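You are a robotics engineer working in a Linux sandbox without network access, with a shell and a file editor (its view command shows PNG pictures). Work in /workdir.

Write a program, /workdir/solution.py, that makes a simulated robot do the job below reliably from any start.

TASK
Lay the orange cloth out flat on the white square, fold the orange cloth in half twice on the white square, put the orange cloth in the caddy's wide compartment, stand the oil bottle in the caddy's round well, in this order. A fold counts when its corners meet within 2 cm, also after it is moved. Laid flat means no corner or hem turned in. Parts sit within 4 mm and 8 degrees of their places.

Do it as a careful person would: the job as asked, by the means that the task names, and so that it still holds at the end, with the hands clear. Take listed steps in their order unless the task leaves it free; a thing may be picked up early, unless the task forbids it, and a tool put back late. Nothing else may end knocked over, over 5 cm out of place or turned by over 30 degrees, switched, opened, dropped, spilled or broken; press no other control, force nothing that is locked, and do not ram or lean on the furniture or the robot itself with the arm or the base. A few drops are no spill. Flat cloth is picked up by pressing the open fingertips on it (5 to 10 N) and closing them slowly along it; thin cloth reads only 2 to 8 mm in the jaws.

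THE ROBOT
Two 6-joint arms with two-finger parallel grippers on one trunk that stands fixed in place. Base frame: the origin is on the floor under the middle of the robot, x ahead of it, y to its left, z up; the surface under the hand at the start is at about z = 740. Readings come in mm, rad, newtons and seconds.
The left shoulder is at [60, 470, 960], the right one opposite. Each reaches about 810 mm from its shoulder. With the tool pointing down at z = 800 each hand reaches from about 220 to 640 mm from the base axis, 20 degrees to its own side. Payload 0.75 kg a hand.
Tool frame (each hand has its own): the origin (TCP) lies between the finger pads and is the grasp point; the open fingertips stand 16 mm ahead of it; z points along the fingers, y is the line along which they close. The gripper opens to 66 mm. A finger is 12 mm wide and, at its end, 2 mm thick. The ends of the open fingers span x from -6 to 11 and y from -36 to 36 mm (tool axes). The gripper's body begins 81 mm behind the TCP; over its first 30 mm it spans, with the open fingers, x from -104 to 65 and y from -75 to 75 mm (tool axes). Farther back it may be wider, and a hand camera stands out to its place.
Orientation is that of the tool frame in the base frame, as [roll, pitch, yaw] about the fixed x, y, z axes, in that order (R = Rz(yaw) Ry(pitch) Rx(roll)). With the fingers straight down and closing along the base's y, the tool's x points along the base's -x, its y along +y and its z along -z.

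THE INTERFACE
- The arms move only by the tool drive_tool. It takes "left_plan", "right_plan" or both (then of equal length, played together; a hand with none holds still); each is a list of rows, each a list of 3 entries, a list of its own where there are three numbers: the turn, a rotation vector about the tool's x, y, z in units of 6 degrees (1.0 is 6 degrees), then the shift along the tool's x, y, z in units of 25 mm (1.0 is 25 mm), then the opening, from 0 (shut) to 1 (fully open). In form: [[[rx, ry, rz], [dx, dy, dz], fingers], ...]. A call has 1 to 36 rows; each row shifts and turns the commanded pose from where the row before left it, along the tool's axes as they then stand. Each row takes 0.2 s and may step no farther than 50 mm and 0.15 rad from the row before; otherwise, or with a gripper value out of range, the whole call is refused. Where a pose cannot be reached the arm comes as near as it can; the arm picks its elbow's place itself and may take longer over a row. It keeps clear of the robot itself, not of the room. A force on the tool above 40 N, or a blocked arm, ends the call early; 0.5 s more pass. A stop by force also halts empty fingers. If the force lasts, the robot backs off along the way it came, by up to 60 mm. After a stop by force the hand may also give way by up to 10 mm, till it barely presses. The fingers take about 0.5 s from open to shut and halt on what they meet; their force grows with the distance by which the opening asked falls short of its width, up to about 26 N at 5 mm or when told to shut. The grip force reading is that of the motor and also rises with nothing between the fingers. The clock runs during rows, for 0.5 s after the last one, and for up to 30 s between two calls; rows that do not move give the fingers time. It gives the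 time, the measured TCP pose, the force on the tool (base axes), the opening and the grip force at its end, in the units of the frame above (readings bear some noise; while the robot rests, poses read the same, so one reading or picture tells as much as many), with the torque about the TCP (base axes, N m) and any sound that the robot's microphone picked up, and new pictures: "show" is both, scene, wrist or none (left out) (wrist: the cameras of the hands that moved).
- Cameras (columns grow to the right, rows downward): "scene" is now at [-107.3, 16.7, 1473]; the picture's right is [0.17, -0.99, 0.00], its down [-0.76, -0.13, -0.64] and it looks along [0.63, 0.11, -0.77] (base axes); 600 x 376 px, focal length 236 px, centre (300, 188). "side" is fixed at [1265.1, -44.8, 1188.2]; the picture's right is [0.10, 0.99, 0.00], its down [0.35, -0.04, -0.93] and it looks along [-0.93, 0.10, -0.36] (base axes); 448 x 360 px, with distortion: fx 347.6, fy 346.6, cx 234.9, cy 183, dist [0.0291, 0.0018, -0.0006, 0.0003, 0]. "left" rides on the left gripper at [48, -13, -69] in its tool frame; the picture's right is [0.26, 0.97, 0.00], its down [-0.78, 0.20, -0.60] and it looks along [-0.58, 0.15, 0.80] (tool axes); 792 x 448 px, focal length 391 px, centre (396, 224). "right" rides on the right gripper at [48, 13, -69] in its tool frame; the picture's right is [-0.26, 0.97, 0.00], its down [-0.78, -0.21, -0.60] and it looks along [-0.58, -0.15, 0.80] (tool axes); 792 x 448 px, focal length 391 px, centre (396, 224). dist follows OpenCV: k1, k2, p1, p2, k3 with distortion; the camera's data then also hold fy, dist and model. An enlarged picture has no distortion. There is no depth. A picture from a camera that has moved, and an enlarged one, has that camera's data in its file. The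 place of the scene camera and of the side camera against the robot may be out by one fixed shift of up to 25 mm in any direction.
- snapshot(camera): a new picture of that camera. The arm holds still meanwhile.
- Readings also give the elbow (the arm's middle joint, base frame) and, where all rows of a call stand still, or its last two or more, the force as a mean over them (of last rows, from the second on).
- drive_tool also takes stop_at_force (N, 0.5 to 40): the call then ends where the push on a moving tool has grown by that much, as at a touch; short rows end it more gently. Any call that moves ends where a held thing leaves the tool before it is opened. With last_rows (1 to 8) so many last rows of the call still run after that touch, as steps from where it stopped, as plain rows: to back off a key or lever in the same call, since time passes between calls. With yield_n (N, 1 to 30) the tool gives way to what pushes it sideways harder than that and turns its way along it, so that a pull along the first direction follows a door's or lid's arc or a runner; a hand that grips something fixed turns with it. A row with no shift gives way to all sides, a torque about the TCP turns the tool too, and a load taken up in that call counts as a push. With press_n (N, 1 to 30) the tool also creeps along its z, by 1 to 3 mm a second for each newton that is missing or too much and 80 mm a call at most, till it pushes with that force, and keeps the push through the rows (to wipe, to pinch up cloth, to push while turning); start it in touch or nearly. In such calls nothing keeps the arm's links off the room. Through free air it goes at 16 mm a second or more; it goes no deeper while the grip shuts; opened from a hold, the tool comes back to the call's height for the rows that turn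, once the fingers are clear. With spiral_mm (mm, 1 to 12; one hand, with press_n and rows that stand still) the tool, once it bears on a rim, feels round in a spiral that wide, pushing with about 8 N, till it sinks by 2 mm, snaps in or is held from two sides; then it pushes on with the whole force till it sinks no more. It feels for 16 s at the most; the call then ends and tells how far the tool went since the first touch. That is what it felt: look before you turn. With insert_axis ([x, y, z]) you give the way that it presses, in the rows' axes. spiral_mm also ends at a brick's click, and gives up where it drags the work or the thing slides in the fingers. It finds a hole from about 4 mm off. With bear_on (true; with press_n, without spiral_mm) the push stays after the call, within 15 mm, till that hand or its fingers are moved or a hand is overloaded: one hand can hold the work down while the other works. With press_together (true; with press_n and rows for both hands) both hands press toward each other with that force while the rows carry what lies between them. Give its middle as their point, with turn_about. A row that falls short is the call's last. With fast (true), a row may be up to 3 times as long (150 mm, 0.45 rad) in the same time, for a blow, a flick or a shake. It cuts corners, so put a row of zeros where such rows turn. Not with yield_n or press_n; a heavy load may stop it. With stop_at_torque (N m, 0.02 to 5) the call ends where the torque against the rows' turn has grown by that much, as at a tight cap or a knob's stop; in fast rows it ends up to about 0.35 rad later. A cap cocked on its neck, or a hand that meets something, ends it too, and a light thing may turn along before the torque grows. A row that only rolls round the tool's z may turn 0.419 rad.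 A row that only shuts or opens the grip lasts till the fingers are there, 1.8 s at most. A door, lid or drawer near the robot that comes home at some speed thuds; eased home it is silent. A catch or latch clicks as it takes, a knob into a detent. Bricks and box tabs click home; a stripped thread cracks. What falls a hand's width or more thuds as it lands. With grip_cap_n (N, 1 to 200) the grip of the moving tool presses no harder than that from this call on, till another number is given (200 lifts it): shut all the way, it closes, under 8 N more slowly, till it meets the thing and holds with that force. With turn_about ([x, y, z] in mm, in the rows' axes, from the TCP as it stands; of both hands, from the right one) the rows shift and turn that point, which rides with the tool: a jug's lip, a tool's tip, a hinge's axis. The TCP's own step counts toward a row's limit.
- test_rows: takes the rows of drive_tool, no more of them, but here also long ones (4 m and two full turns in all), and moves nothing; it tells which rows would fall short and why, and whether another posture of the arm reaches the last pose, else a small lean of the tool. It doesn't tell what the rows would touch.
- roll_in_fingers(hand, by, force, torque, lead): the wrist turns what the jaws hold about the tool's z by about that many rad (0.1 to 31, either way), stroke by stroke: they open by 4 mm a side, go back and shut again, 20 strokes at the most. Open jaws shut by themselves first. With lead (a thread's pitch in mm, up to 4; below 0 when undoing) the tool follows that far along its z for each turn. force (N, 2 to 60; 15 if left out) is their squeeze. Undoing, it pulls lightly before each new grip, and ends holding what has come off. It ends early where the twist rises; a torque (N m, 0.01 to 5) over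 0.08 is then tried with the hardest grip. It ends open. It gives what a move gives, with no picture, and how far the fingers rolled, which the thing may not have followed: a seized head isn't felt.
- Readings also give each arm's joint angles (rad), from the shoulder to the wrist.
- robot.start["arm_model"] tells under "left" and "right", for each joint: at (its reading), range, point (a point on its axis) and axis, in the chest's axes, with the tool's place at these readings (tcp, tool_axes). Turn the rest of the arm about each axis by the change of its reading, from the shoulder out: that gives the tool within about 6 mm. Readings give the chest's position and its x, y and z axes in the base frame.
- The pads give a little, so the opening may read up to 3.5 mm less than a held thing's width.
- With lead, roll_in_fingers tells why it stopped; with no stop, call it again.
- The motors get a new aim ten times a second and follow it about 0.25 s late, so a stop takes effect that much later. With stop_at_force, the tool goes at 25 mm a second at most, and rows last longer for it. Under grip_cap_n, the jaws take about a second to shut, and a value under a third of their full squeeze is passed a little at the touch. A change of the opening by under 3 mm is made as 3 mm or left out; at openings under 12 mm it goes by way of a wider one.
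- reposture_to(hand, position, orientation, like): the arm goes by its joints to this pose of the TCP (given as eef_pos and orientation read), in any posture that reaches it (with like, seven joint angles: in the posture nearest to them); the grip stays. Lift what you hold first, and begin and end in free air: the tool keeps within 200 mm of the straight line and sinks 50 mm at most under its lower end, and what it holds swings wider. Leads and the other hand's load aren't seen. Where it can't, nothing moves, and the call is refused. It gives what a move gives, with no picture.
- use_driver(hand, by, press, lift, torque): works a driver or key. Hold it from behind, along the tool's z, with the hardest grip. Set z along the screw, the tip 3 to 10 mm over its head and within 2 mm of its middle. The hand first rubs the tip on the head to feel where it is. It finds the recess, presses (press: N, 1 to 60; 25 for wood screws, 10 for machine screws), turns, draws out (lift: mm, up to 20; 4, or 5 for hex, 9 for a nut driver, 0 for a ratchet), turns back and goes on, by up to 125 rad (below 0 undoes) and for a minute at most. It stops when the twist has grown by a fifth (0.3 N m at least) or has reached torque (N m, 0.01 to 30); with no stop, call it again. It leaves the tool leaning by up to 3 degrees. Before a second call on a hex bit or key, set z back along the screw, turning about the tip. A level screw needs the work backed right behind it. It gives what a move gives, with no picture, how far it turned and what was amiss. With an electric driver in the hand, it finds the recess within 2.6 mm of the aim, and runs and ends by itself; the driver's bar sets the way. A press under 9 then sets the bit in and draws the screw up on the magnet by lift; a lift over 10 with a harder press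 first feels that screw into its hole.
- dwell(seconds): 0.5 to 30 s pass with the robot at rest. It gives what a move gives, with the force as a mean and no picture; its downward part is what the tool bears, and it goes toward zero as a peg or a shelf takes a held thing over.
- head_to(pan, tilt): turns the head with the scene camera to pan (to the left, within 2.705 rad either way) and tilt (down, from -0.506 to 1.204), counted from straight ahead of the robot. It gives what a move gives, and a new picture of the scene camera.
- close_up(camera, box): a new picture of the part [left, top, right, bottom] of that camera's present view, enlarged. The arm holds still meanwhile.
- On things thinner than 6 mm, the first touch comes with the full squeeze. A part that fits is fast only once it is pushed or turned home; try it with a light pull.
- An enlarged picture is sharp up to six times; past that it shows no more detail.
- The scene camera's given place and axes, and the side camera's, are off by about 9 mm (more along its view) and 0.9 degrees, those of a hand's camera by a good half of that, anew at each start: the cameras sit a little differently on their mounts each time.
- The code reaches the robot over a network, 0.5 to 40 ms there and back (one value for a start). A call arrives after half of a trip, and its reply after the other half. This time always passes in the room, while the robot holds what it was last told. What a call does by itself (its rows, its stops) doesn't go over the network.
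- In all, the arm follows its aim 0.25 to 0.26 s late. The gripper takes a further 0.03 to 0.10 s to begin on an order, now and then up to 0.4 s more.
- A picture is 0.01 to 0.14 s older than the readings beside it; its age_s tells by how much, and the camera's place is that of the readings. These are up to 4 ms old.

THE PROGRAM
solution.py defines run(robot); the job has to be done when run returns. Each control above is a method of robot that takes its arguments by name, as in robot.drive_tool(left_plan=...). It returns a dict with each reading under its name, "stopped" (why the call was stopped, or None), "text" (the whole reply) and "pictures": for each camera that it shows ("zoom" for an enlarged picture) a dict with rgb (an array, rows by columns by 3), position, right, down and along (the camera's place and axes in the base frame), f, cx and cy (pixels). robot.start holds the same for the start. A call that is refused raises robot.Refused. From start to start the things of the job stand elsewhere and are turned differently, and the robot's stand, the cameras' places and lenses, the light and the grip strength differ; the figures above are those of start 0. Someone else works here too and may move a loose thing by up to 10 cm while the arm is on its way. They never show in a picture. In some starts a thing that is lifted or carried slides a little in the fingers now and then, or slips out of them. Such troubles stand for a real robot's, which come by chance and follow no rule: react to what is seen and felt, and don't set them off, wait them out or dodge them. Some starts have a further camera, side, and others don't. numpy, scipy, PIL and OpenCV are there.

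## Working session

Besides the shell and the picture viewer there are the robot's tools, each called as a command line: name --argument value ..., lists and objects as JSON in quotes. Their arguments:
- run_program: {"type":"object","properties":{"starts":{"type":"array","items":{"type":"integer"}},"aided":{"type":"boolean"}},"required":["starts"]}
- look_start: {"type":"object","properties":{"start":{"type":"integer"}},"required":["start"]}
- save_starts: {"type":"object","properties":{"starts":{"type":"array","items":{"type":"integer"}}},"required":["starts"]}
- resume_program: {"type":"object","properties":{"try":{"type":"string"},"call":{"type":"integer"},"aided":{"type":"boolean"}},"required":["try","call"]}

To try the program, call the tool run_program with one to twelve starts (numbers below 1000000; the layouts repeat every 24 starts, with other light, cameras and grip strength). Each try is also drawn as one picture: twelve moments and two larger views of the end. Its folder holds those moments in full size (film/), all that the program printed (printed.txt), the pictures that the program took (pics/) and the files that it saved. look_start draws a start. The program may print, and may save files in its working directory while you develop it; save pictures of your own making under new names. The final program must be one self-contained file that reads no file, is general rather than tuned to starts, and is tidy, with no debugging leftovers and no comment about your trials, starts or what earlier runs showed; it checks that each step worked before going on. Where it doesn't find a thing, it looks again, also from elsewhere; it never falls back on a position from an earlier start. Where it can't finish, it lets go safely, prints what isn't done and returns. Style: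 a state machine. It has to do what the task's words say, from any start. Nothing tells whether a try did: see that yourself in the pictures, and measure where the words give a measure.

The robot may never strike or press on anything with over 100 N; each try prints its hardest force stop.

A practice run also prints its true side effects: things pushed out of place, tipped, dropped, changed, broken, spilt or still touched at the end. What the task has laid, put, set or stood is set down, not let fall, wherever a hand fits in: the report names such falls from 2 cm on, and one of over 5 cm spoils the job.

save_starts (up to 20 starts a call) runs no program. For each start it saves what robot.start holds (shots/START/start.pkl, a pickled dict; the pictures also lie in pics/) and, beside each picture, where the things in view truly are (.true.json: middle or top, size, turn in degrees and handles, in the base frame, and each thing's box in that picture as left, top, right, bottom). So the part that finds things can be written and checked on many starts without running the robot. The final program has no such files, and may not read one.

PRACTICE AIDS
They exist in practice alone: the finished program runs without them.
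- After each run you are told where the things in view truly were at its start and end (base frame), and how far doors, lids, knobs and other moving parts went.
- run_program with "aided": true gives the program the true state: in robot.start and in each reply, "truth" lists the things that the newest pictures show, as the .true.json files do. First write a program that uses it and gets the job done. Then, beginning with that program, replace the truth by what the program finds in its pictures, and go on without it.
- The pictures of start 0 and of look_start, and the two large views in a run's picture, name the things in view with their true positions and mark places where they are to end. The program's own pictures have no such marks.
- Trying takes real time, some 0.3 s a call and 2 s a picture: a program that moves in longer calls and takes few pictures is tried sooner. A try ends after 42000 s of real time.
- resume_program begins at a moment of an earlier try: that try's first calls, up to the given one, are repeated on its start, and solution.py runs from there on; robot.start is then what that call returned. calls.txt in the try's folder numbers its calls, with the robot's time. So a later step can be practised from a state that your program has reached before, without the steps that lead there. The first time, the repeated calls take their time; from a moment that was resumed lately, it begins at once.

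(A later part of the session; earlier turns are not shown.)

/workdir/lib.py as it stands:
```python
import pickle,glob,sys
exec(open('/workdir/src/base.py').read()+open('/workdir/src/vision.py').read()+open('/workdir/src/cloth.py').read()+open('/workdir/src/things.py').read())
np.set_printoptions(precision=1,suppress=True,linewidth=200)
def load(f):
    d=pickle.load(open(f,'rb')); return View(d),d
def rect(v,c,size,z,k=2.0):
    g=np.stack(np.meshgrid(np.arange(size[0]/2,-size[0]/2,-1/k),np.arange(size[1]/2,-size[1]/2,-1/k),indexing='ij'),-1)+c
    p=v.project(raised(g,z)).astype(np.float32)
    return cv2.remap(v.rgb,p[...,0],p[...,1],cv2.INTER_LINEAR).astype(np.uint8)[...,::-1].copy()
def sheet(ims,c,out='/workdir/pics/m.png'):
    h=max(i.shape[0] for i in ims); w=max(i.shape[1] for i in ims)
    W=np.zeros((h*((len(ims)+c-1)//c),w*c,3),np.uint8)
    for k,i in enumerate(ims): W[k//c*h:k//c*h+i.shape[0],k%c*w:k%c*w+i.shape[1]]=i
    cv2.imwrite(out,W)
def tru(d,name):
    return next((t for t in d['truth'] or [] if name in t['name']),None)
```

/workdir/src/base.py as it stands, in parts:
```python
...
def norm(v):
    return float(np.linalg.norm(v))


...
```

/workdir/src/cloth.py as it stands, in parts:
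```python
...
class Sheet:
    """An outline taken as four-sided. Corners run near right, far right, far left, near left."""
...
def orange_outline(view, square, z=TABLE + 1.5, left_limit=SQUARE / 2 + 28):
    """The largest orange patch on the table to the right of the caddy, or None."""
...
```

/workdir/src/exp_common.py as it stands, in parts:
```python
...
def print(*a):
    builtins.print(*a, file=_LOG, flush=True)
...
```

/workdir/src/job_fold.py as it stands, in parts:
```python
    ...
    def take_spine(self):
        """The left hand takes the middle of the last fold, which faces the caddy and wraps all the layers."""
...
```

View /workdir/pics/m.png

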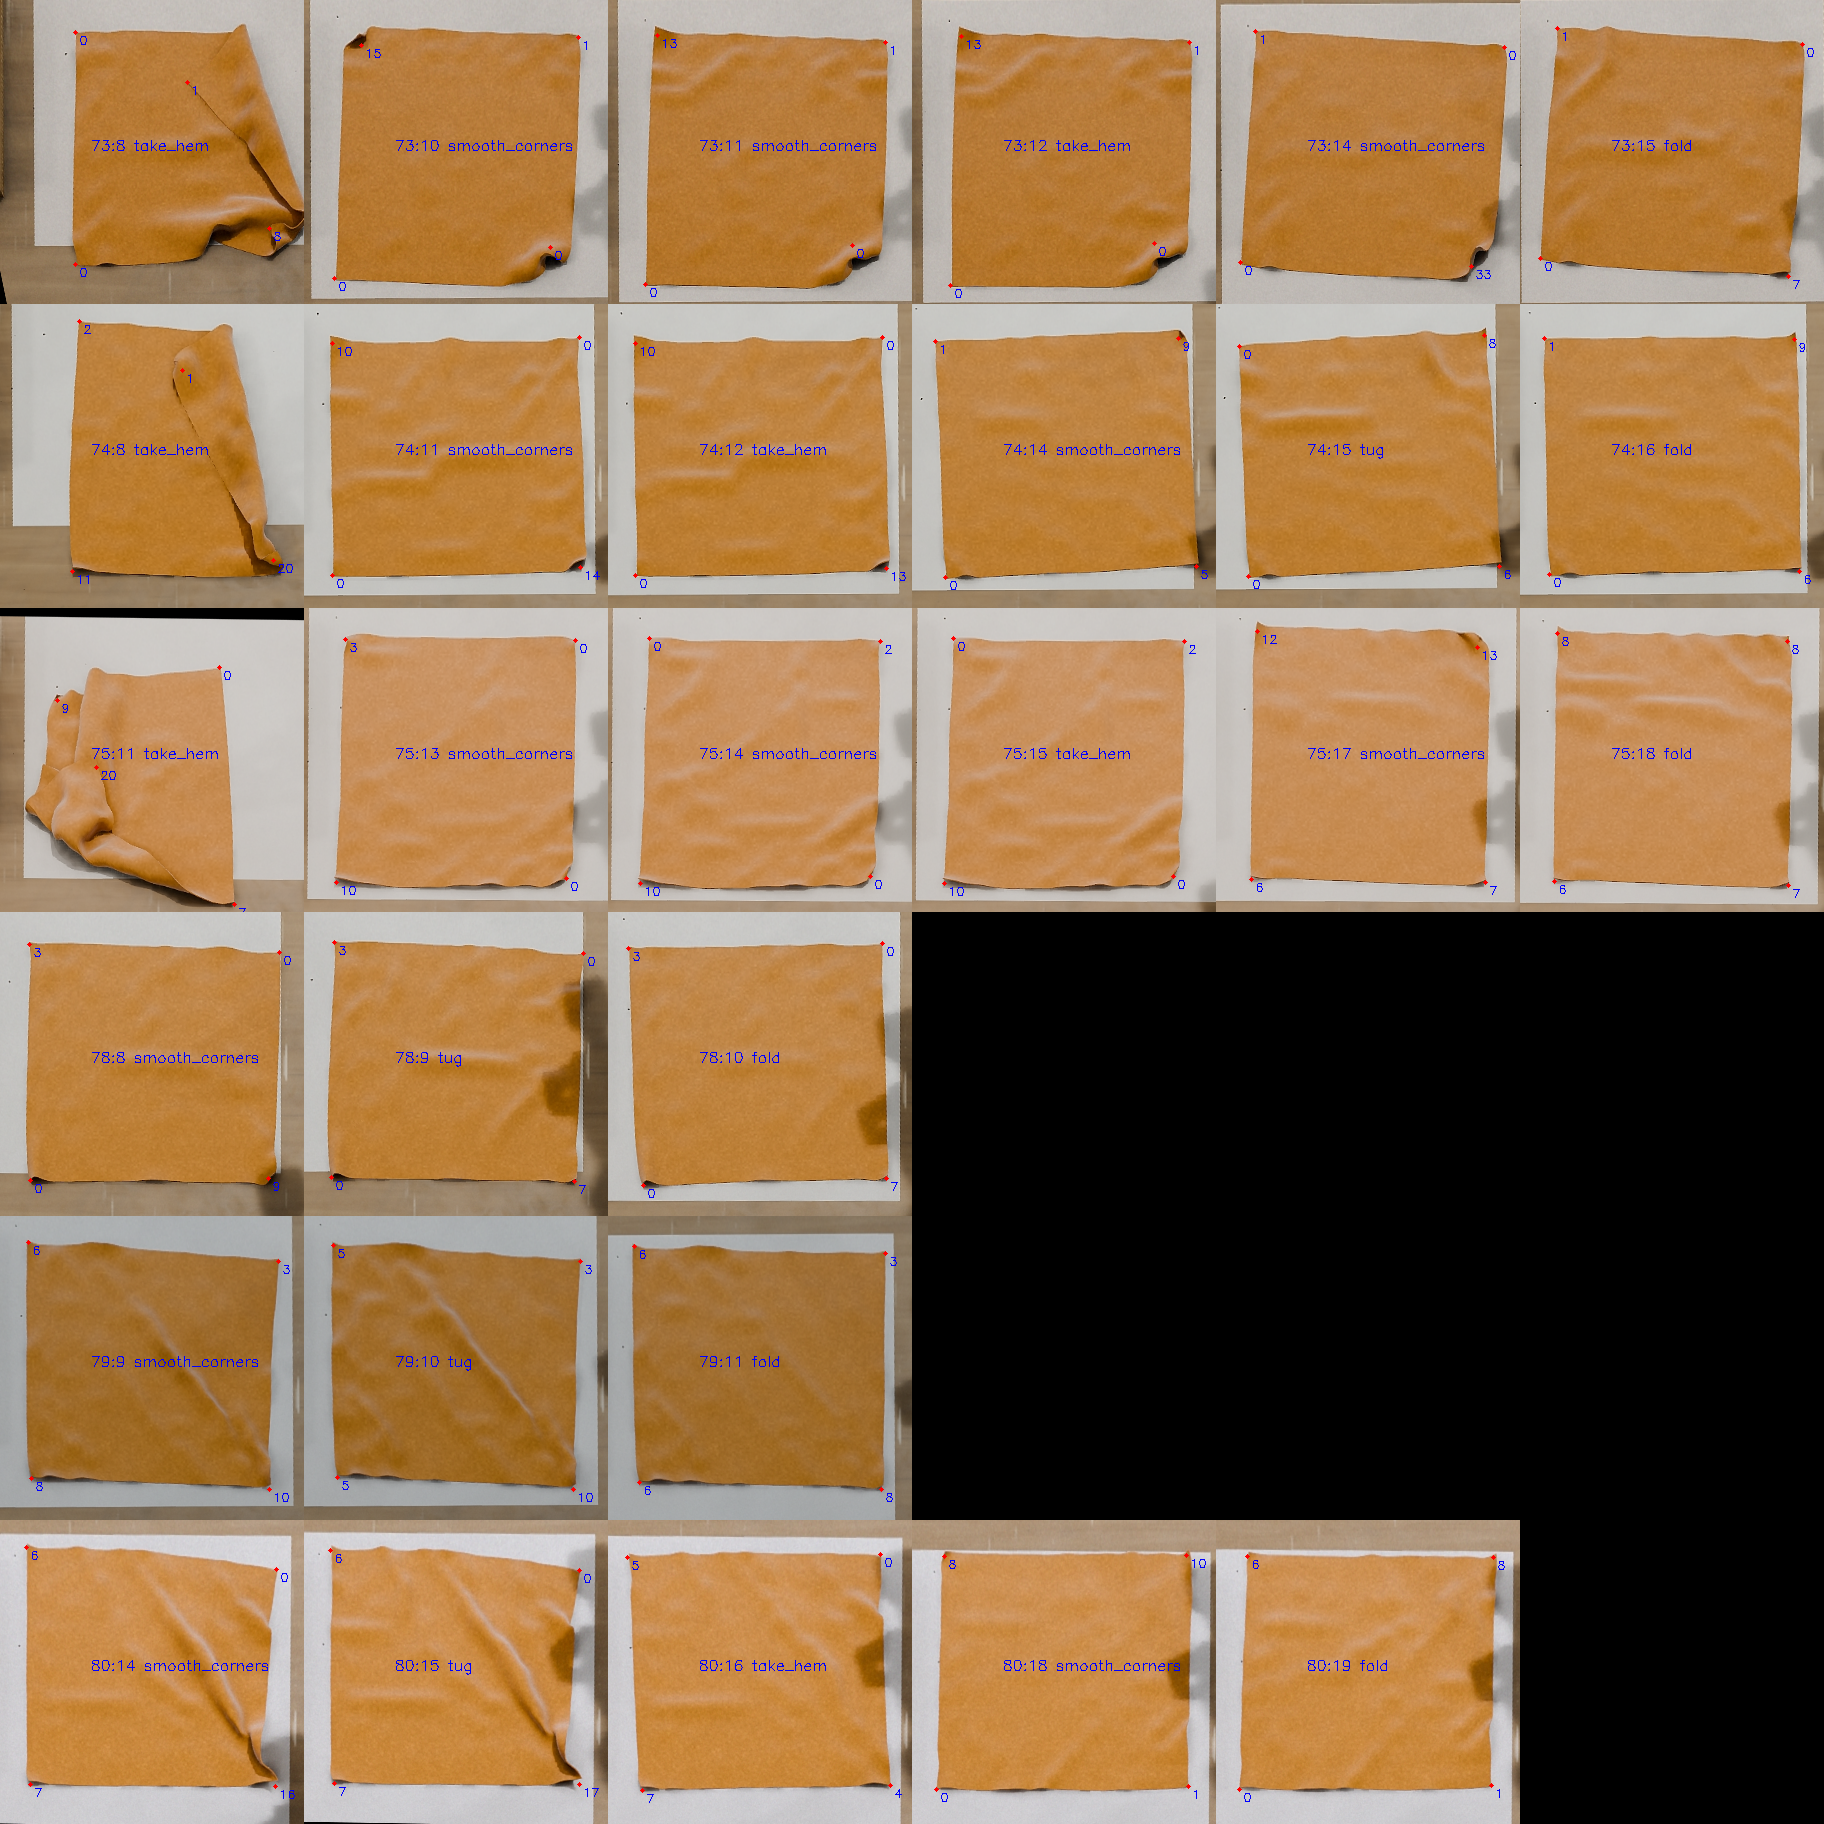

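```bash
cd /workdir; python3 - <<'E'
from lib import *
import re
for r in ('062','063'):
  for D in sorted(glob.glob(f'runs/{r}_start*/')):
    L=open(D+'log.txt').read(); out=[]
    for m in re.finditer(r'## take_spine.*?(?=\n##)',L,re.S):
        s=[l for l in m.group(0).split('\n') if 'scoop' in l]; pre=L[:m.start()]
        top=re.findall(r'check_quarter area.*\((\S+), (\S+)\)',pre)[-1][1]
        P=[np.array(re.search(r'\| l \[(.*?)\]',l).group(1).split(),float) for l in s]
        out.append('w%s top%d z%.0f'%(s[-1].split('w')[-1],float(top)-740,P[2][2]-740))
    if out: print(D[5:-1],' | '.join(out))
R=[]
for r in ('060','061','062','063'):
  for D in sorted(glob.glob(f'runs/{r}_start*/')):
    L=open(D+'log.txt').read()
    for m in re.finditer(r'## fold_once',L):
        pre=L[:m.start()]; post=L[m.end():]; sd=np.array(re.findall(r'sheet sides \[(.*?)\]',pre)[-1].split(),float)
        h=re.search(r'LOOK (\d+) hang',post)
        if not h or '## survey' in post[:h.start()]: continue
        v,d=load(D+f'v{int(h.group(1)):02d}_hang.pkl'); H=np.array(d['truth']['own_corners']); o=np.argsort(H[:,1]); rr=o[:2]; rr=rr[np.argsort(H[rr,0])]; ll=o[2:]; ll=ll[np.argsort(H[ll,0])]
        R.append((sd[::2].mean(),*(H[[*rr,*ll],2]-740)))
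R=np.array(R)
for m in (R[:,0]<300,R[:,0]>=300): print(m.sum(),np.median(R[m],0),R[m].std(0),np.percentile(R[m][:,1],[10,90]))
E
grep -n "TIP_REACH\|WRIST_REACH =" src/base.py | head -3
```

```text
062_start73 w8.1 top21 z18 | w4.1 top21 z18
062_start75 w2.9 top18 z18 | w4.3 top19 z17
062_start77 w5.5 top22 z18
062_start79 w5.4 top18 z17
062_start83 w2.2 top21 z18 | w2.9 top21 z20 | w2.1 top22 z19 | w3.4 top22 z19
063_start72 w5.1 top22 z17
063_start73 w3.4 top18 z18
063_start74 w3.0 top20 z16 | w3.1 top21 z17 | w4.7 top22 z17
063_start75 w4.1 top22 z16
063_start76 w3.0 top22 z16 | w4.8 top21 z16
063_start77 w3.9 top20 z18
063_start78 w5.4 top15 z18
063_start79 w3.5 top26 z17
063_start81 w2.2 top20 z18 | w4.5 top21 z18
063_start82 w1.7 top22 z16 | w3.1 top22 z16 | w2.8 top21 z16 | w3.1 top21 z16
063_start83 w8.8 top30 z17 | w6.9 top30 z17
31 [290.1  37.   37.   36.   37. ] [4.1 8.8 5.3 4.3 4.3] [27. 42.]
31 [311.5  25.   26.   28.   28. ] [4.5 5.5 4.7 6.2 5.1] [18. 34.]
21:WRIST_REACH, TIP_REACH = 586.0, 772.0
318:                tip = tip - unit(tip - SHOULDER[hand]) * max(0.0, norm(tip - SHOULDER[hand]) - TIP_REACH)
```

```bash
cd /workdir; cat > an79.py <<'E'
# stow effect vs scoop width
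import re,glob,sys,numpy as np
rows=[]
for r in sys.argv[1:]:
  for D in sorted(glob.glob(f'runs/{r}_start*/')):
    L=open(D+'log.txt').read(); i=L.rfind('## stow_cloth')
    if i<0 or 'REL check_stowed' not in L[i:]: continue
    g=lambda s:{k:np.array(v) for k,v in eval(s).items()}
    a=re.findall(r'REL check_quarter (\{.*?\}) max (\d+)',L[:i])[-1]; b=re.search(r'REL check_stowed (\{.*?\}) max (\d+)',L[i:]).groups()
    w=float([l for l in L[:i].split('\n') if l.startswith('  scoop')][-1].split('w')[-1]); w2=[l.split(' w')[-1] for l in L[i:].split('\n') if l.startswith(('  stow','  put_down'))][:2]
    j=L[:i].rfind('## pat_c'); n=L[j:i].count('## take_spine'); A,B=g(a[0]),g(b[0])
    rows.append((w,'%s/%s n%d w%.1f>%s %s>%s'%(r,D[14:-1],n,w,w2[-1],a[1],b[1]),' '.join('%s(%d,%d)>(%d,%d,%d)'%(k,*A[k][:2],*B[k]) for k in A)))
for r in sorted(rows): print(*r[1:])
E
python3 an79.py 056 057 060 061 062 063
```

```text
Traceback (most recent call last):
  File "/workdir/an79.py", line 10, in <module>
    w=float([l for l in L[:i].split('\n') if l.startswith('  scoop')][-1].split('w')[-1]); w2=[l.split(' w')[-1] for l in L[i:].split('\n') if l.startswith(('  stow','  put_down'))][:2]
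            ~~~~~~~~~~~~~~~~~~~~~~~~~~~~~~~~~~~~~~~~~~~~~~~~~~~~~~~~~^^^^
IndexError: list index out of range
```

```bash
cd /workdir; python3 - <<'E'
s=open('an79.py').read()
s=s.replace("""w=float([l for l in L[:i].split('\\n') if l.startswith('  scoop')][-1].split('w')[-1]);""","""w=float([l for l in L[:i].split('\\n') if l.startswith('  ') and '| l [' in l and 'scoop' in l][-1].split('w')[-1]);""")
s=s.replace("for r in sys.argv[1:]:","for r in sys.argv[1:]:")
open('an79.py','w').write(s)
E
for r in 056 057 060 062 063; do python3 an79.py $r 2>&1 | tail -n 14; done | sort -t w -k2 -n | cut -c1-150
```

```text
056/37 n0 w2.2>1.9 23>29 Tr(-5,7)>(-8,9,18) Tl(-13,-1)>(-18,6,16) Bl(-4,20)>(-8,27,10)
056/33 n0 w2.8>2.5 24>25 Tr(1,15)>(1,16,11) Tl(-8,5)>(-8,3,24) Bl(-3,9)>(-2,7,24)
056/24 n0 w2.9>2.7 84>36 Tr(2,6)>(1,2,6) Tl(-15,55)>(-21,-13,0) Bl(-34,74)>(-31,-3,19)
056/25 n0 w2.9>2.9 29>42 Tr(1,10)>(3,12,2) Tl(-15,-15)>(-14,-14,0) Bl(-5,6)>(1,20,21)
063/82 n4 w3.1>3.1 13>22 Tr(2,1)>(2,3,1) Tl(-3,-3)>(0,4,11) Bl(3,9)>(7,18,12)
056/26 n0 w3.2>2.9 12>52 Tr(1,-3)>(2,-4,2) Tl(-11,-2)>(-12,-6,2) Bl(-4,0)>(-4,43,18)
062/83 n4 w3.4>3.3 61>16 Tr(48,-39)>(3,-1,4) Tl(36,-49)>(-8,-9,8) Bl(40,-45)>(-6,-7,14)
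063/73 n1 w3.4>3.2 30>10 Tr(13,-17)>(2,1,2) Tl(11,-27)>(2,-7,3) Bl(15,-26)>(3,-6,8)
057/45 n4 w3.5>3.5 32>26 Tr(17,-12)>(13,-2,9) Tl(25,5)>(20,10,-3) Bl(26,11)>(20,12,13)
060/54 n2 w3.5>3.4 13>12 Tr(2,-3)>(3,-2,2) Tl(-7,-8)>(-5,-6,1) Bl(-4,-9)>(-3,-7,10)
063/79 n1 w3.5>3.2 27>20 Tr(1,-4)>(2,-1,2) Tl(-10,10)>(-9,13,11) Bl(-14,-16)>(-12,-6,3)
056/28 n0 w3.6>3.1 24>19 Tr(7,-4)>(6,-5,2) Tl(-1,14)>(-5,8,3) Bl(2,7)>(3,4,19)
057/28 n3 w3.6>3.4 13>13 Tr(3,-1)>(5,-2,3) Tl(-7,-10)>(-5,-11,6) Bl(-2,-2)>(-4,-7,7)
060/55 n4 w3.7>3.4 18>18 Tr(3,-5)>(3,-3,1) Tl(-8,9)>(-9,9,4) Bl(4,3)>(3,2,16)
057/36 n6 w3.9>3.8 15>12 Tr(2,2)>(2,-2,2) Tl(-5,2)>(-3,-2,10) Bl(0,11)>(1,3,12)
060/49 n1 w3.9>3.7 14>14 Tr(5,1)>(4,-1,2) Tl(-2,-10)>(-2,-11,8) Bl(3,3)>(0,-1,14)
063/77 n1 w3.9>3.9 8>9 Tr(3,1)>(2,-1,2) Tl(-4,1)>(-4,-1,6) Bl(-2,2)>(-4,-1,8)
057/24 n1 w4.0>4.0 17>15 Tr(3,3)>(1,0,1) Tl(-6,-11)>(-7,-13,5) Bl(-1,6)>(-3,0,5)
057/25 n1 w4.0>4.0 11>12 Tr(-1,2)>(0,0,2) Tl(-1,-7)>(-2,-7,1) Bl(-2,-1)>(-6,-4,10)
057/47 n1 w4.0>3.8 11>23 Tr(2,-5)>(2,-4,2) Tl(-4,5)>(4,15,5) Bl(0,5)>(10,17,7)
060/59 n4 w4.0>3.4 27>34 Tr(2,5)>(0,1,4) Tl(-2,-6)>(1,-2,5) Bl(7,15)>(15,26,16)
062/73 n2 w4.1>4.1 13>12 Tr(2,2)>(1,1,2) Tl(1,-11)>(0,-9,6) Bl(-3,1)>(-8,1,8)
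063/75 n1 w4.1>4.1 14>15 Tr(-3,-2)>(-3,-1,6) Tl(5,-9)>(2,-4,8) Bl(5,-1)>(1,2,15)
056/45 n0 w4.2>3.8 7>9 Tr(-3,-7)>(1,-5,2) Tl(0,-4)>(2,-5,5) Bl(4,-6)>(6,-5,6)
060/57 n1 w4.2>4.0 11>8 Tr(-2,-2)>(0,-2,6) Tl(-6,-7)>(-3,-3,7) Bl(-3,-7)>(0,-1,8)
062/75 n2 w4.3>4.3 13>9 Tr(0,-4)>(2,-3,2) Tl(0,-13)>(2,-8,4) Bl(2,-10)>(4,-5,4)
063/81 n2 w4.5>4.2 19>15 Tr(1,-1)>(1,-1,2) Tl(-7,-18)>(-6,-14,3) Bl(-4,-9)>(-7,-7,5)
063/74 n3 w4.7>4.5 18>26 Tr(9,5)>(7,3,4) Tl(6,-4)>(5,1,6) Bl(13,11)>(16,20,5)
063/76 n2 w4.8>4.6 11>7 Tr(5,0)>(3,0,2) Tl(0,-10)>(0,-7,3) Bl(0,-5)>(-3,-4,5)
057/26 n1 w4.9>4.9 16>16 Tr(1,4)>(-1,2,11) Tl(-9,-7)>(-9,-7,12) Bl(-3,5)>(-5,0,11)
057/32 n1 w4.9>4.6 11>11 Tr(0,-2)>(0,-3,9) Tl(-4,-1)>(-4,-3,10) Bl(-1,-2)>(0,-1,10)
060/58 n1 w5.0>4.8 7>7 Tr(0,-5)>(2,-4,3) Tl(-6,-5)>(-2,-6,3) Bl(-5,-4)>(-2,-5,4)
057/27 n3 w5.1>4.7 8>9 Tr(4,2)>(3,0,1) Tl(2,-3)>(3,-1,6) Bl(6,4)>(6,4,6)
063/72 n1 w5.1>5.1 15>12 Tr(4,2)>(3,0,2) Tl(-6,-8)>(-6,-6,8) Bl(-4,5)>(-5,2,8)
060/48 n1 w5.3>5.0 12>14 Tr(1,2)>(0,2,9) Tl(-6,-7)>(-6,-7,8) Bl(-4,3)>(-8,1,12)
057/37 n1 w5.4>5.1 14>9 Tr(2,-2)>(3,-2,6) Tl(-3,-9)>(-1,-7,5) Bl(3,3)>(2,1,9)
062/79 n1 w5.4>5.1 10>9 Tr(3,-1)>(3,-2,1) Tl(-4,-8)>(-1,-3,3) Bl(0,-8)>(1,-2,9)
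063/78 n1 w5.4>5.0 22>6 Tr(17,-15)>(2,-1,1) Tl(9,-19)>(-3,-3,4) Bl(15,-15)>(1,2,6)
056/27 n0 w5.5>5.1 18>10 Tr(1,0)>(0,-1,2) Tl(-7,-8)>(-6,-7,1) Bl(-2,10)>(-3,3,3)
056/34 n0 w5.5>5.1 24>22 Tr(14,-15)>(15,-15,2) Tl(-3,2)>(-2,-1,3) Bl(7,-11)>(10,-12,14)
062/77 n1 w5.5>5.5 9>9 Tr(2,-3)>(2,-2,7) Tl(-6,-7)>(-4,-5,4) Bl(-1,0)>(-2,-2,9)
063/83 n2 w6.9>3.1 10>8 Tr(2,2)>(0,-1,2) Tl(-4,-6)>(-3,-6,3) Bl(-3,3)>(-2,-1,8)
056/47 n0 w7.8>4.2 7>9 Tr(0,0)>(-1,-1,2) Tl(-6,2)>(-4,-4,1) Bl(0,3)>(1,1,7)
056/36 n0 w8.0>8.3 30>24 Tr(5,1)>(3,-2,2) Tl(-7,-8)>(-7,-8,5) Bl(-2,22)>(1,15,4)
060/51 n2 w8.4>8.1 15>17 Tr(9,0)>(5,-2,1) Tl(6,1)>(3,-1,5) Bl(6,13)>(7,15,5)
060/53 n1 w9.0>3.6 111>19 Tr(2,-9)>(3,-8,-1) Tl(4,-8)>(5,-8,9) Bl(-71,72)>(-7,7,4)
057/34 n1 w9.2>9.2 17>17 Tr(2,-3)>(2,-3,1) Tl(-9,2)>(-9,-2,10) Bl(-9,4)>(-4,8,13)
060/52 n1 w9.4>3.5 15>15 Tr(4,4)>(2,-1,4) Tl(1,-2)>(2,-4,10) Bl(5,11)>(8,10,9)
```

```bash
cd /workdir; for k in 82 74 81; do echo == $k; awk '/^## check_quarter/,/^## stow/' runs/063_start$k/log.txt | grep 'sheet sides\|scoop<' | sed 's/fill.*yaw/yaw/; s/scoop<take_spine *//; s/press_on<scoop *//' | cut -c1-100; done; grep -m1 STATE runs/063_start82/log.txt | cut -c1-60; grep -n "def scoop" -B1 -A25 src/r42.py | head -50; ls runs/060_start55 | grep -i scoop | head
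```

```text
== 82
   sheet sides [156.3 163.9 157.7 155.2] yaw -0.04 mid [-98.1 -52.9]
  t=216.0 | l [503.1  38.1 765.7] lag[-1.7 -0.2 -1.6] F[-12   8   5] w46.5
  t=218.7 | l [505.8   8.  756.4] lag[ 1.3  3.7 -0.6] F[-13  10   5] w46.8
  t=219.6 | l [502.9   0.9 763.6] lag[-1.5  1.4 -5.3] F[ 0  0 -7] w46.8
  t=221.5 | l [503.4 -14.3 781.9] lag[-0.9  0.1 -0.8] F[-10   7   2] w1.7
   sheet sides [156.4 162.7 155.8 156.9] yaw -0.01 mid [-100.   -58.3]
  t=238.4 | l [499.   32.2 766.3] lag[-1.3 -0.9 -1. ] F[-10   8   5] w46.5
  t=241.1 | l [503.4  -0.  756.1] lag[ 3.   3.9 -0.6] F[-14  12   8] w46.5
  t=242.1 | l [499.1  -6.6 761.7] lag[-1.2  1.3 -5. ] F[ 2  0 -7] w46.5
  t=244.0 | l [500.5 -22.5 779.2] lag[ 0.2 -0.6 -1.2] F[ 7 -5 -2] w3.1
   sheet sides [155.8 163.3 156.  157.6] yaw 0.02 mid [-100.7  -59.9]
  t=260.7 | l [497.6  31.  765.9] lag[ 0.5 -0.8 -1.4] F[-11   8   4] w46.5
  t=263.4 | l [501.1   4.2 756.2] lag[ 3.3  3.4 -0.3] F[-15  11   7] w46.5
  t=264.3 | l [496.   -3.6 763.9] lag[-1.9  0.4 -4.5] F[ 0  0 -7] w46.5
  t=266.2 | l [497.5 -18.6 781.9] lag[-0.8 -0.7 -0.3] F[-8  7  0] w2.8
   sheet sides [156.7 162.6 156.4 156. ] yaw 0.02 mid [-101.6  -60.5]
  t=283.0 | l [496.1  31.1 765.7] lag[-0.3  0.5 -1.5] F[-10   8   5] w45.1
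  t=285.9 | l [501.2  -5.8 755.9] lag[ 3.7  3.6 -0.2] F[-13  12   6] w45.1
  t=286.6 | l [497.1 -11.4 758.1] lag[-0.6  1.2 -6. ] F[ 0  0 -7] w45.1
  t=288.5 | l [497.6 -25.1 777. ] lag[-0.5  1.3 -0.7] F[-5  3 -1] w3.1
== 74
   sheet sides [150.9 162.6 150.2 159.6] yaw -0.05 mid [-103.1  -85.1]
  t=226.3 | l [445.1  59.1 767.8] lag[-0.4  1.8  0.5] F[-7  5  4] w45.9
  t=228.9 | l [443.6  24.4 756.4] lag[0.  1.  0.1] F[-8  6  4] w45.9
  t=229.8 | l [442.4  19.6 767.2] lag[-0.9  1.  -1.1] F[ 4 -3 -7] w45.9
  t=232.2 | l [442.7   5.8 779.7] lag[ 0.2  1.1 -2.3] F[ 2 -2 -7] w3.0
   sheet sides [151.1 164.9 152.2 160.8] yaw -0.05 mid [-104.3  -84.7]
  t=248.5 | l [442.1  60.5 766.8] lag[-0.8  1.7 -0.5] F[-7  5  4] w46.5
  t=251.2 | l [440.1  23.1 757. ] lag[-0.4  1.3  0.3] F[-9  7  5] w46.5
  t=252.1 | l [440.1  20.8 764.7] lag[-0.1  3.  -2. ] F[ 1 -2 -8] w46.5
  t=254.0 | l [438.    5.6 778.2] lag[-1.3  1.7 -2.1] F[ 3 -3 -6] w3.1
   sheet sides [152.1 164.3 152.5 161.3] yaw -0.03 mid [-105.6  -85. ]
  t=270.5 | l [439.8  58.7 767.5] lag[-0.8  0.4  0.3] F[-7  4  5] w46.1
  t=273.4 | l [438.1  28.2 757. ] lag[-0.7  0.8  0.7] F[-8  6  5] w46.1
  t=274.3 | l [437.8  24.6 766.2] lag[-0.8  1.9 -2.1] F[ 0 -2 -8] w46.1
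  t=276.2 | l [437.2   9.5 778.9] lag[-0.5  0.8 -3.1] F[ 4 -3 -6] w4.7
== 81
   sheet sides [146.4 162.4 151.5 160.7] yaw -0.06 mid [-104.   -81.7]
  t=240.4 | l [450.8  57.2 767.3] lag[0.6 1.5 0. ] F[-8  7  4] w45.8
  t=243.0 | l [448.3  22.3 757.7] lag[0.4 0.6 0.9] F[-10   8   4] w46.1
  t=243.9 | l [447.8  18.5 767.4] lag[ 0.3  1.6 -1.4] F[ 0  0 -7] w46.1
  t=245.9 | l [446.1   4.3 779.5] lag[-0.5  1.3 -3. ] F[ 1 -1 -7] w2.2
   sheet sides [147.3 163.7 151.  160.2] yaw -0.05 mid [-104.1  -84.4]
  t=262.1 | l [451.1  53.3 768. ] lag[1.2 0.1 0.8] F[-8  7  5] w46.1
  t=264.8 | l [447.5  17.  757.7] lag[-0.6  0.7  1.1] F[-10   8   4] w46.1
  t=265.7 | l [447.6  13.7 764.4] lag[-0.4  1.5 -2.2] F[ 3 -2 -7] w46.1
  t=267.6 | l [448.   -0.1 779.5] lag[ 0.6  1.6 -0.8] F[ 7 -4 -6] w4.5
STATE {'square': [600.0110059211207, 10.31338668128237], 'dS
a21_scoop.jpg
a21_sidescoop.jpg
a25_scoop.jpg
a25_sidescoop.jpg
a29_scoop.jpg
a29_sidescoop.jpg
v21_scoop.pkl
v25_scoop.pkl
v29_scoop.pkl
```

```bash
cd /workdir; cat an69.py; python3 an69.py 062 063 | cut -c1-170 | tail -52
```

```text
# an69.py RUNS: fold-1 pleat placement vs the strip's offsets
import re,glob,sys,numpy as np
rows=[]
for r in sys.argv[1:]:
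    for D in sorted(glob.glob(f'runs/{r}_start*/')):
        L=open(D+'log.txt').read()
        for m in re.finditer(r'## fold_once',L):
            pre=L[:m.start()]; post=L[m.end():]; nx=post.find('## pat_c'); post=post[:nx]
            h=re.search(r'REL check_half (\{.*?\})',post)
            if not h or '## survey' in post: continue
            h=eval(h.group(1)); lk=re.findall(r'LOOK (\d+) survey area \S+ (\[\[.*?\]\])',pre)[-1]; dS=np.array(re.search(r'dS \[(.*?)\]',L).group(1).split(),float)
            C=np.array(eval(lk[1]),float)[:,:2]+dS+.5; o=np.argsort(C[:,1]); R,Lf=C[o[:2]],C[o[2:]]
            sh=re.findall(r'shut_on<pinch.*?\| l \[(.*?)\].*? w(\S+) \| r \[(.*?)\].*? w(\S+)',post)
            if len(sh)!=1: print(D,'re-pinch'); continue
            sh=sh[0]; pl,pr=np.array(sh[0].split(),float),np.array(sh[2].split(),float)
            w=re.findall(r'lay<fold_once.*? w(\S+) \| r .*? w(\S+)',post)[-1]; P=eval(re.search(r'PINCH (.*)',post).group(1))
            tl,tr=(float(p[2].split()[3]) for p in P); al,ar=(float(p[2].split()[5]) for p in P)
            el=pl[0]-Lf[:,0].mean(); er=pr[0]-R[:,0].mean(); xl=h['Tl'][0]-h['Bl'][0]; xr=h['Tr'][0]; y=(h['Tr'][1]+h['Tl'][1]-h['Bl'][1])/2
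            rows.append((f'{r}/{D[14:-1]}/{lk[0]}',el,xl,float(sh[1]),float(w[0]),tl,al,np.ptp(Lf[:,0]),er,xr,float(sh[3]),float(w[1]),tr,ar,np.ptp(R[:,0]),y))
rows.sort(key=lambda r:r[-1])
for r in rows: print('%-11s L e%5.1f x%4d w%4.1f %3.1f t%5.2f a%.2f len%4d | R e%5.1f x%4d w%4.1f %3.1f t%5.2f a%.2f len%4d | y%5.1f'%r)
A=np.array([r[1:] for r in rows]); print('corr y vs el-er',np.corrcoef(A[:,-1],A[:,0]-A[:,7])[0,1],'sd',A[:,0].std(),A[:,7].std(),A[:,-1].std(), 'mean',A[:,0].mean(),A[:,7].mean())
062/82/22   L e  3.6 x  26 w 2.2 2.2 t-0.34 a0.22 len 286 | R e -3.6 x   7 w 2.8 2.8 t 0.36 a0.00 len 295 | y-27.5
062/83/13   L e -1.0 x   5 w 2.9 2.9 t-0.08 a0.00 len 308 | R e -0.7 x  48 w 3.4 2.1 t 0.00 a0.00 len 306 | y-21.0
062/81/44   L e -3.1 x   4 w 3.2 2.9 t-0.00 a0.00 len 310 | R e -3.0 x  -9 w 3.5 2.6 t 0.18 a0.00 len 313 | y-15.5
062/72/46   L e -4.1 x  10 w 3.2 2.9 t-0.00 a0.00 len 288 | R e -4.8 x   3 w 3.8 2.9 t 0.00 a0.00 len 286 | y-11.5
063/80/19   L e -1.3 x  23 w 2.6 2.6 t-0.00 a0.00 len 290 | R e -3.1 x  31 w 4.1 2.2 t 0.00 a0.00 len 285 | y -9.5
063/73/15   L e -3.8 x   6 w 4.1 2.2 t-0.00 a0.00 len 288 | R e -0.7 x  16 w 4.1 2.2 t 0.00 a0.00 len 290 | y -8.5
063/78/10   L e -2.7 x   5 w 4.3 2.2 t-0.00 a0.00 len 296 | R e -4.3 x  18 w 3.2 2.2 t 0.00 a0.00 len 294 | y -8.0
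062/79/31   L e  2.8 x   2 w 2.6 2.6 t-0.00 a0.00 len 289 | R e -4.7 x   5 w 2.6 2.6 t 0.00 a0.00 len 294 | y -5.0
063/79/30   L e -6.1 x  18 w 2.6 2.6 t-0.00 a0.00 len 291 | R e  0.2 x   2 w 5.4 2.6 t 0.00 a0.00 len 289 | y -4.5
062/74/17   L e  3.3 x   0 w 2.2 2.1 t-0.00 a0.00 len 299 | R e -2.4 x  11 w 2.1 2.1 t 0.16 a0.00 len 310 | y -3.5
062/75/14   L e  0.3 x   8 w 2.6 2.6 t-0.00 a0.00 len 292 | R e -6.5 x   4 w 3.6 2.9 t 0.00 a0.00 len 295 | y -3.0
062/77/33   L e -2.8 x   8 w 2.3 2.3 t-0.00 a0.00 len 309 | R e -1.9 x   2 w 3.9 2.7 t 0.10 a0.00 len 311 | y -2.5
063/77/19   L e -0.5 x   4 w 2.7 2.7 t-0.00 a0.00 len 310 | R e -3.9 x   3 w 3.5 2.7 t 0.12 a0.00 len 307 | y -0.5
063/83/12   L e -0.6 x   4 w 2.9 2.4 t-0.18 a0.00 len 288 | R e -0.3 x   1 w 2.9 2.7 t 0.00 a0.00 len 291 | y -0.5
063/82/16   L e -2.3 x   4 w 2.8 2.8 t-0.28 a0.00 len 296 | R e -1.6 x   3 w 3.1 2.8 t 0.34 a0.11 len 297 | y  0.5
063/76/15   L e -3.2 x   9 w 2.9 2.9 t-0.00 a0.00 len 304 | R e -1.3 x   4 w 2.9 2.7 t 0.00 a0.00 len 313 | y  1.0
062/78/11   L e  0.8 x  -2 w 2.9 2.9 t-0.00 a0.00 len 301 | R e  1.6 x   7 w 4.0 2.2 t 0.00 a0.00 len 303 | y  2.5
063/81/18   L e -1.4 x   2 w 2.9 2.9 t-0.00 a0.00 len 294 | R e -0.7 x   4 w 3.2 2.9 t 0.08 a0.00 len 292 | y  3.0
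062/79/15   L e  1.4 x   3 w 3.5 2.9 t-0.00 a0.00 len 287 | R e  0.5 x   3 w 3.5 2.9 t 0.00 a0.00 len 294 | y  4.0
062/73/21   L e -4.2 x  10 w 2.9 2.8 t-0.00 a0.00 len 290 | R e -2.3 x   3 w 2.9 2.7 t 0.00 a0.00 len 289 | y  4.5
063/72/15   L e -2.5 x   4 w 4.2 2.9 t-0.00 a0.00 len 313 | R e  0.6 x   3 w 3.2 2.9 t 0.00 a0.00 len 314 | y  4.5
063/79/11   L e -4.1 x   2 w 2.9 2.9 t-0.00 a0.00 len 295 | R e -0.6 x   4 w 3.5 2.9 t 0.00 a0.00 len 294 | y  5.5
062/78/38   L e -2.9 x   3 w 4.0 2.2 t-0.00 a0.00 len 286 | R e -2.3 x  15 w 2.9 2.5 t 0.00 a0.00 len 292 | y  6.5
063/75/18   L e  0.5 x   4 w 2.9 2.9 t-0.00 a0.00 len 310 | R e  0.4 x   0 w 3.1 2.9 t 0.00 a0.00 len 305 | y  6.5
063/74/16   L e -3.4 x   2 w 3.2 2.9 t-0.00 a0.00 len 295 | R e -2.5 x  11 w 3.2 2.9 t 0.12 a0.00 len 290 | y  7.5
063/80/33   L e -3.9 x  21 w 2.6 2.6 t-0.00 a0.00 len 314 | R e -5.1 x   3 w 3.0 2.6 t 0.00 a0.00 len 305 | y 12.5
062/80/21   L e  0.1 x   0 w 8.1 2.2 t-0.00 a0.00 len 293 | R e  1.0 x   6 w 4.4 1.9 t 0.00 a0.00 len 280 | y 13.0
062/81/10   L e -3.1 x   4 w 2.6 2.6 t-0.00 a0.00 len 290 | R e -4.6 x  38 w 3.2 2.2 t 0.12 a0.00 len 295 | y 13.0
corr y vs el-er -0.31059692064996236 sd 2.4227135233713675 2.088635429935934 9.562145685045842 mean -1.578571428571428 -2.0214285714285762
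```

```bash
cd /workdir; cat > an80.py <<'E'
import sys,io,contextlib
with contextlib.redirect_stdout(io.StringIO()): exec(open('an69.py').read())
P=np.array([(r[1],r[2],r[3],r[4],r[7],r[-1],0) for r in rows]+[(r[8],r[9],r[10],r[11],r[14],r[-1],1) for r in rows])
def show(name,m):
    if m.sum(): print('%-14s n%3d  x med %4.1f  x>12: %2d  x<-8: %2d  |y|>9: %2d'%(name,m.sum(),np.median(P[m,1]),(P[m,1]>12).sum(),(P[m,1]<-8).sum(),(abs(P[m,5])>9).sum()),np.sort(P[m,1][(P[m,1]>12)|(P[m,1]<-8)]).astype(int))
for a,b in ((-9,-4),(-4,-2.5),(-2.5,-1),(-1,.5),(.5,2),(2,3.5),(3.5,12)): show('e %s..%s'%(a,b),(P[:,0]>=a)&(P[:,0]<b))
for a,b in ((1,2.05),(2.05,2.35),(2.35,2.65),(2.65,2.85),(2.85,3.05),(3.05,9)): show('w %s..%s'%(a,b),(P[:,3]>=a)&(P[:,3]<b))
for a,b in ((-1,.15),(.15,.6),(.6,1.2),(1.2,9)): show('dw %s..%s'%(a,b),(P[:,2]-P[:,3]>=a)&(P[:,2]-P[:,3]<b))
for s in (0,1):
  for m,n in ((P[:,4]<300,'short'),(P[:,4]>=300,'long')): show('LR'[s]+n,(P[:,6]==s)&m)
E
python3 an80.py 044 045 050 056 057 060 061 062 063
```

```text
e -9..-4       n 17  x med  9.0  x>12:  5  x<-8:  0  |y|>9:  6 [18 18 32 38 48]
e -4..-2.5     n 27  x med  4.0  x>12:  2  x<-8:  1  |y|>9:  6 [-9 21 31]
e -2.5..-1     n 39  x med  6.0  x>12:  6  x<-8:  0  |y|>9:  3 [14 15 18 21 23 63]
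e -1..0.5      n 53  x med  3.0  x>12:  3  x<-8:  0  |y|>9:  7 [15 16 48]
e 0.5..2       n 44  x med  3.0  x>12:  3  x<-8:  2  |y|>9:  2 [-18 -10  13  15  18]
e 2..3.5       n 27  x med  1.0  x>12:  2  x<-8:  3  |y|>9:  9 [-16 -15 -15  19  29]
e 3.5..12      n 24  x med  2.0  x>12:  5  x<-8:  4  |y|>9:  6 [-10  -9  -9  -9  13  13  17  17  26]
w 1..2.05      n  6  x med  6.0  x>12:  2  x<-8:  0  |y|>9:  2 [13 29]
w 2.05..2.35   n 53  x med  5.0  x>12:  9  x<-8:  2  |y|>9:  9 [-18  -9  13  16  18  26  31  38  48  48  63]
w 2.35..2.65   n 46  x med  3.5  x>12: 10  x<-8:  1  |y|>9: 10 [-9 14 15 17 18 19 21 21 23 32 32]
w 2.65..2.85   n 71  x med  3.0  x>12:  5  x<-8:  5  |y|>9:  8 [-16 -15 -10  -9  -9  13  15  15  17  18]
w 2.85..3.05   n 56  x med  3.0  x>12:  1  x<-8:  2  |y|>9: 11 [-15 -10  18]
dw -1..0.15    n 78  x med  4.0  x>12:  6  x<-8:  3  |y|>9:  9 [-16 -10  -9  15  17  18  21  23  26]
dw 0.15..0.6   n 74  x med  3.0  x>12:  8  x<-8:  2  |y|>9: 15 [-10  -9  13  14  15  15  18  18  19  21]
dw 0.6..1.2    n 32  x med  3.0  x>12:  5  x<-8:  4  |y|>9:  9 [-18 -15 -15  -9  18  29  32  32  38]
dw 1.2..9      n 48  x med  4.5  x>12:  8  x<-8:  1  |y|>9:  7 [-9 13 13 16 17 31 48 48 63]
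Lshort         n 60  x med  3.0  x>12:  6  x<-8:  1  |y|>9: 13 [-15  14  18  23  26  29  32]
Llong          n 56  x med  4.5  x>12:  6  x<-8:  2  |y|>9:  7 [-9 -9 13 15 17 18 21 63]
Rshort         n 60  x med  3.0  x>12:  8  x<-8:  4  |y|>9: 14 [-18 -16 -10  -9  15  16  18  21  31  32  38  48]
Rlong          n 56  x med  4.0  x>12:  7  x<-8:  3  |y|>9:  6 [-15 -10  -9  13  13  15  17  18  19  48]
```

```bash
cd /workdir; cat > an81.py <<'E'
# decomposition of the fold-1 pleat placement
import re,glob,sys,numpy as np
np.set_printoptions(precision=1,suppress=True,linewidth=200)
R=[]
for r in sys.argv[1:]:
    shift={'062':-2.5,'063':-1.5}.get(r,0)
    for D in sorted(glob.glob(f'runs/{r}_start*/')):
        L=open(D+'log.txt').read()
        for m in re.finditer(r'## fold_once',L):
            pre=L[:m.start()]; post=L[m.end():]; post=post[:post.find('## pat_c')]; h=re.search(r'REL check_half (\{.*?\})',post)
            if not h or '## survey' in post or post.count('shut_on<pinch')!=1: continue
            h=eval(h.group(1)); lk=re.findall(r'LOOK (\d+) survey area \S+ (\[\[.*?\]\])',pre)[-1]; dS=np.array(re.search(r'dS \[(.*?)\]',L).group(1).split(),float)
            C=np.array(eval(lk[1]),float); C[:,:2]+=dS; o=np.argsort(C[:,1]); P=eval(re.search(r'PINCH (.*)',post).group(1))
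            for k,(hand,c,x) in enumerate((('l',C[o[2:]],h['Tl'][0]-h['Bl'][0]),('r',C[o[:2]],h['Tr'][0]))):
                g=lambda tag:[np.array(a.split(),float) for a in re.findall(tag+r'.*?\| %s \[(.*?)\]'%hand,post)]
                aim=P[k][1][0]; tilt=float(P[k][2].split()[3]); hv=g('hover<'); c=c[np.argsort(c[:,0])]
                R.append((aim-shift-c[:,0].mean(),hv[-1][0]-aim,g('press_on<')[0][0]-aim,g('shut_on<pinch')[0][0]-aim,x,k,tilt,len(hv),shift,c[0,2]-741,c[1,2]-741))
R=np.array(R)
for k in (0,1):
    m=(R[:,5]==k)&(abs(R[:,6])<.05); print('LR'[k],m.sum(),'vision, hover, press, shut: mean',R[m,:4].mean(0),'sd',R[m,:4].std(0),'hovers',np.bincount(R[m,7].astype(int)))
    m=(R[:,5]==k)&(abs(R[:,6])>=.05); print('  tilted',m.sum(),R[m,:4].mean(0),'sd',R[m,:4].std(0))
m=abs(R[:,4])<26
for name,c in (('vision',0),('hover',1),('press',2),('shut',3),('shift',8),('znear',9),('zfar',10)): print(name,'corr with x %.2f'%np.corrcoef(R[m,c],R[m,4])[0,1])
X=np.c_[R[m][:,[0,2,8,9,10]],R[m,3]-R[m,2],np.ones(m.sum())]; b=np.linalg.lstsq(X,R[m,4],rcond=None)[0]; print('fit vision press shift znear zfar shut-press 1',b.round(2).tolist(),'res',(R[m,4]-X@b).std(),R[m,4].std())
E
python3 an81.py 044 045 050 056 057 060 061 062 063
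```

```text
L 90 vision, hover, press, shut: mean [ 1.   0.   0.3 -0.2] sd [2.6 0.8 0.9 1. ] hovers [ 0  6 14 70]
  tilted 26 [ 1.   0.2 -0.2  0.7] sd [2.7 0.9 1.1 1. ]
R 73 vision, hover, press, shut: mean [ 1.7  0.2  0.1 -0.6] sd [3.5 0.8 0.9 1. ] hovers [ 0  4 14 55]
  tilted 43 [0.9 0.1 0.1 0.1] sd [2.7 0.9 1.  1. ]
vision corr with x -0.33
hover corr with x 0.00
press corr with x -0.10
shut corr with x 0.02
shift corr with x -0.13
znear corr with x -0.02
zfar corr with x -0.28
fit vision press shift znear zfar shut-press 1 [-0.59, -1.0, -0.83, -0.06, -0.22, -0.18, 5.41] res 5.461364422090264 5.98807356968094
```

```bash
cd /workdir; sed -n '/^class Sheet/,/^def /p' src/cloth.py | head -70; cat > an82.py <<'E'
# vision error of the flat sheet's corners before fold 1
from lib import *
import re
R=[]; K=[]
for r in sys.argv[1:]:
    for D in sorted(glob.glob(f'runs/{r}_start*/')):
        L=open(D+'log.txt').read()
        for m in re.finditer(r'## fold_once',L):
            n=int(re.findall(r'LOOK (\d+) survey',L[:m.start()])[-1]); v,d=load(D+f'v{n:02d}_survey.pkl'); o=orange_outline(v,np.array(d['square'])); s=Sheet(o)
            C=np.array(d['truth']['own_corners'],float)+np.r_[d['dS'],0]; C=C[[np.argmin(np.linalg.norm(C[:,:2]-c,axis=1)) for c in s.corners]]
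            h=re.search(r'REL check_half (\{.*?\})',L[m.end():]); h=eval(h.group(1)) if h else None
            R.append(np.r_[(s.corners-C[:,:2])[:,0],C[:,2]-741]); K.append((f'{r}/{D[14:-1]}/{n}',o.points,s.corners,C,h))
R=np.array(R); pickle.dump(K,open('flats.pkl','wb'))
for k in range(4):
    for a,b in ((-2,2.5),(2.5,7.5),(7.5,40)):
        m=(R[:,4+k]>a)&(R[:,4+k]<=b); print('corner',k,'z',a,b,m.sum(),'mean %.1f sd %.1f'%(R[m,k].mean(),R[m,k].std()))
print(np.corrcoef(R[:,:4].T).round(2).tolist())
E
python3 an82.py 057 060 061 062 063
```

```text
class Sheet:
    """An outline taken as four-sided. Corners run near right, far right, far left, near left."""

    def __init__(self, outline):
        points = outline.points
        box = cv2.boxPoints(cv2.minAreaRect(outline.contour))
        yaw = wrapped(bearing(box[1] - box[0]), np.pi / 2)
        scores = [points @ heading(yaw + (k - 1.5) * np.pi / 2) for k in range(4)]
        self.tips = [outline.farthest(score) for score in scores]
        ends = [int(np.argmax(score)) for score in scores]
        lines, self.waviness = [], []
        for first, last in zip(ends, ends[1:] + ends[:1]):
            side = np.roll(points, -first, 0)[:max((last - first) % len(points), 6)]
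            side = side[len(side) // 6:-(len(side) // 6)]
            lines.append(fitted_line(side))
            self.waviness.append(float(np.abs(cross2(side - lines[-1][0], lines[-1][1])).max()))
        frame = [crossing(line, before) for line, before in zip(lines, lines[-1:] + lines[:-1])]
        frame = np.array([points[end] if corner is None else corner for corner, end in zip(frame, ends)])
        self.fill = outline.area / max(cv2.contourArea(frame.astype(np.float32)), 1.0)
        self.corners = np.array([outline.corner_near(corner) for corner in frame])
        edges = np.roll(self.corners, -1, 0) - self.corners
        self.sides = np.linalg.norm(edges, axis=1)
        self.inward = [unit(unit(ahead) - unit(behind)) for ahead, behind in zip(edges, np.roll(edges, 1, 0))]
        self.skews = np.abs(np.sum(edges * np.roll(edges, 1, 0), 1)) / (self.sides * np.roll(self.sides, 1) + 1e-9)
        self.gaps, bluntness = np.array([outline.cut_at(*pair) for pair in zip(self.corners, self.inward)]).T
        self.cuts = np.maximum(bluntness, self.gaps - 3.5)
        self.middle = self.corners.mean(0)
        self.yaw = bearing(edges[0] - edges[2] + turned(edges[1] - edges[3], -np.pi / 2))


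class Tip:
    """A convex bend of the outline."""

    def __init__(self, place, inward, angle=2.4, runs=(0, 0), bluntness=10.0):
        self.place, self.inward, self.angle = place, inward, angle
        # Where a fold crosses a hem the outline is obtuse, so a sharper tip is likely one of the cloth's corners.
        self.cornerness = float(np.interp(np.degrees(angle), [20, 45, 80, 96, 110], [0.5, 0.75, 1.0, 1.0, 0.05])
                                * np.interp(min(runs), [20, 45], [0.6, 1.0])
                                * np.interp(bluntness * np.sin(angle / 2), [3, 10], [1.0, 0.5]))


def corner_odds(view, outline, tip):
corner 0 z -2 2.5 37 mean 0.4 sd 3.2
corner 0 z 2.5 7.5 26 mean 0.3 sd 3.2
corner 0 z 7.5 40 10 mean 0.7 sd 1.4
corner 1 z -2 2.5 38 mean 0.5 sd 4.3
corner 1 z 2.5 7.5 17 mean 0.0 sd 4.1
corner 1 z 7.5 40 18 mean 6.0 sd 5.5
corner 2 z -2 2.5 32 mean 0.9 sd 3.7
corner 2 z 2.5 7.5 15 mean -1.0 sd 3.4
corner 2 z 7.5 40 26 mean 4.7 sd 4.7
corner 3 z -2 2.5 43 mean 0.5 sd 2.5
corner 3 z 2.5 7.5 22 mean 1.2 sd 2.2
corner 3 z 7.5 40 8 mean 0.3 sd 3.2
[[1.0, -0.18, -0.09, -0.09], [-0.18, 1.0, -0.0, 0.06], [-0.09, -0.0, 1.0, -0.07], [-0.09, 0.06, -0.07, 1.0]]
```

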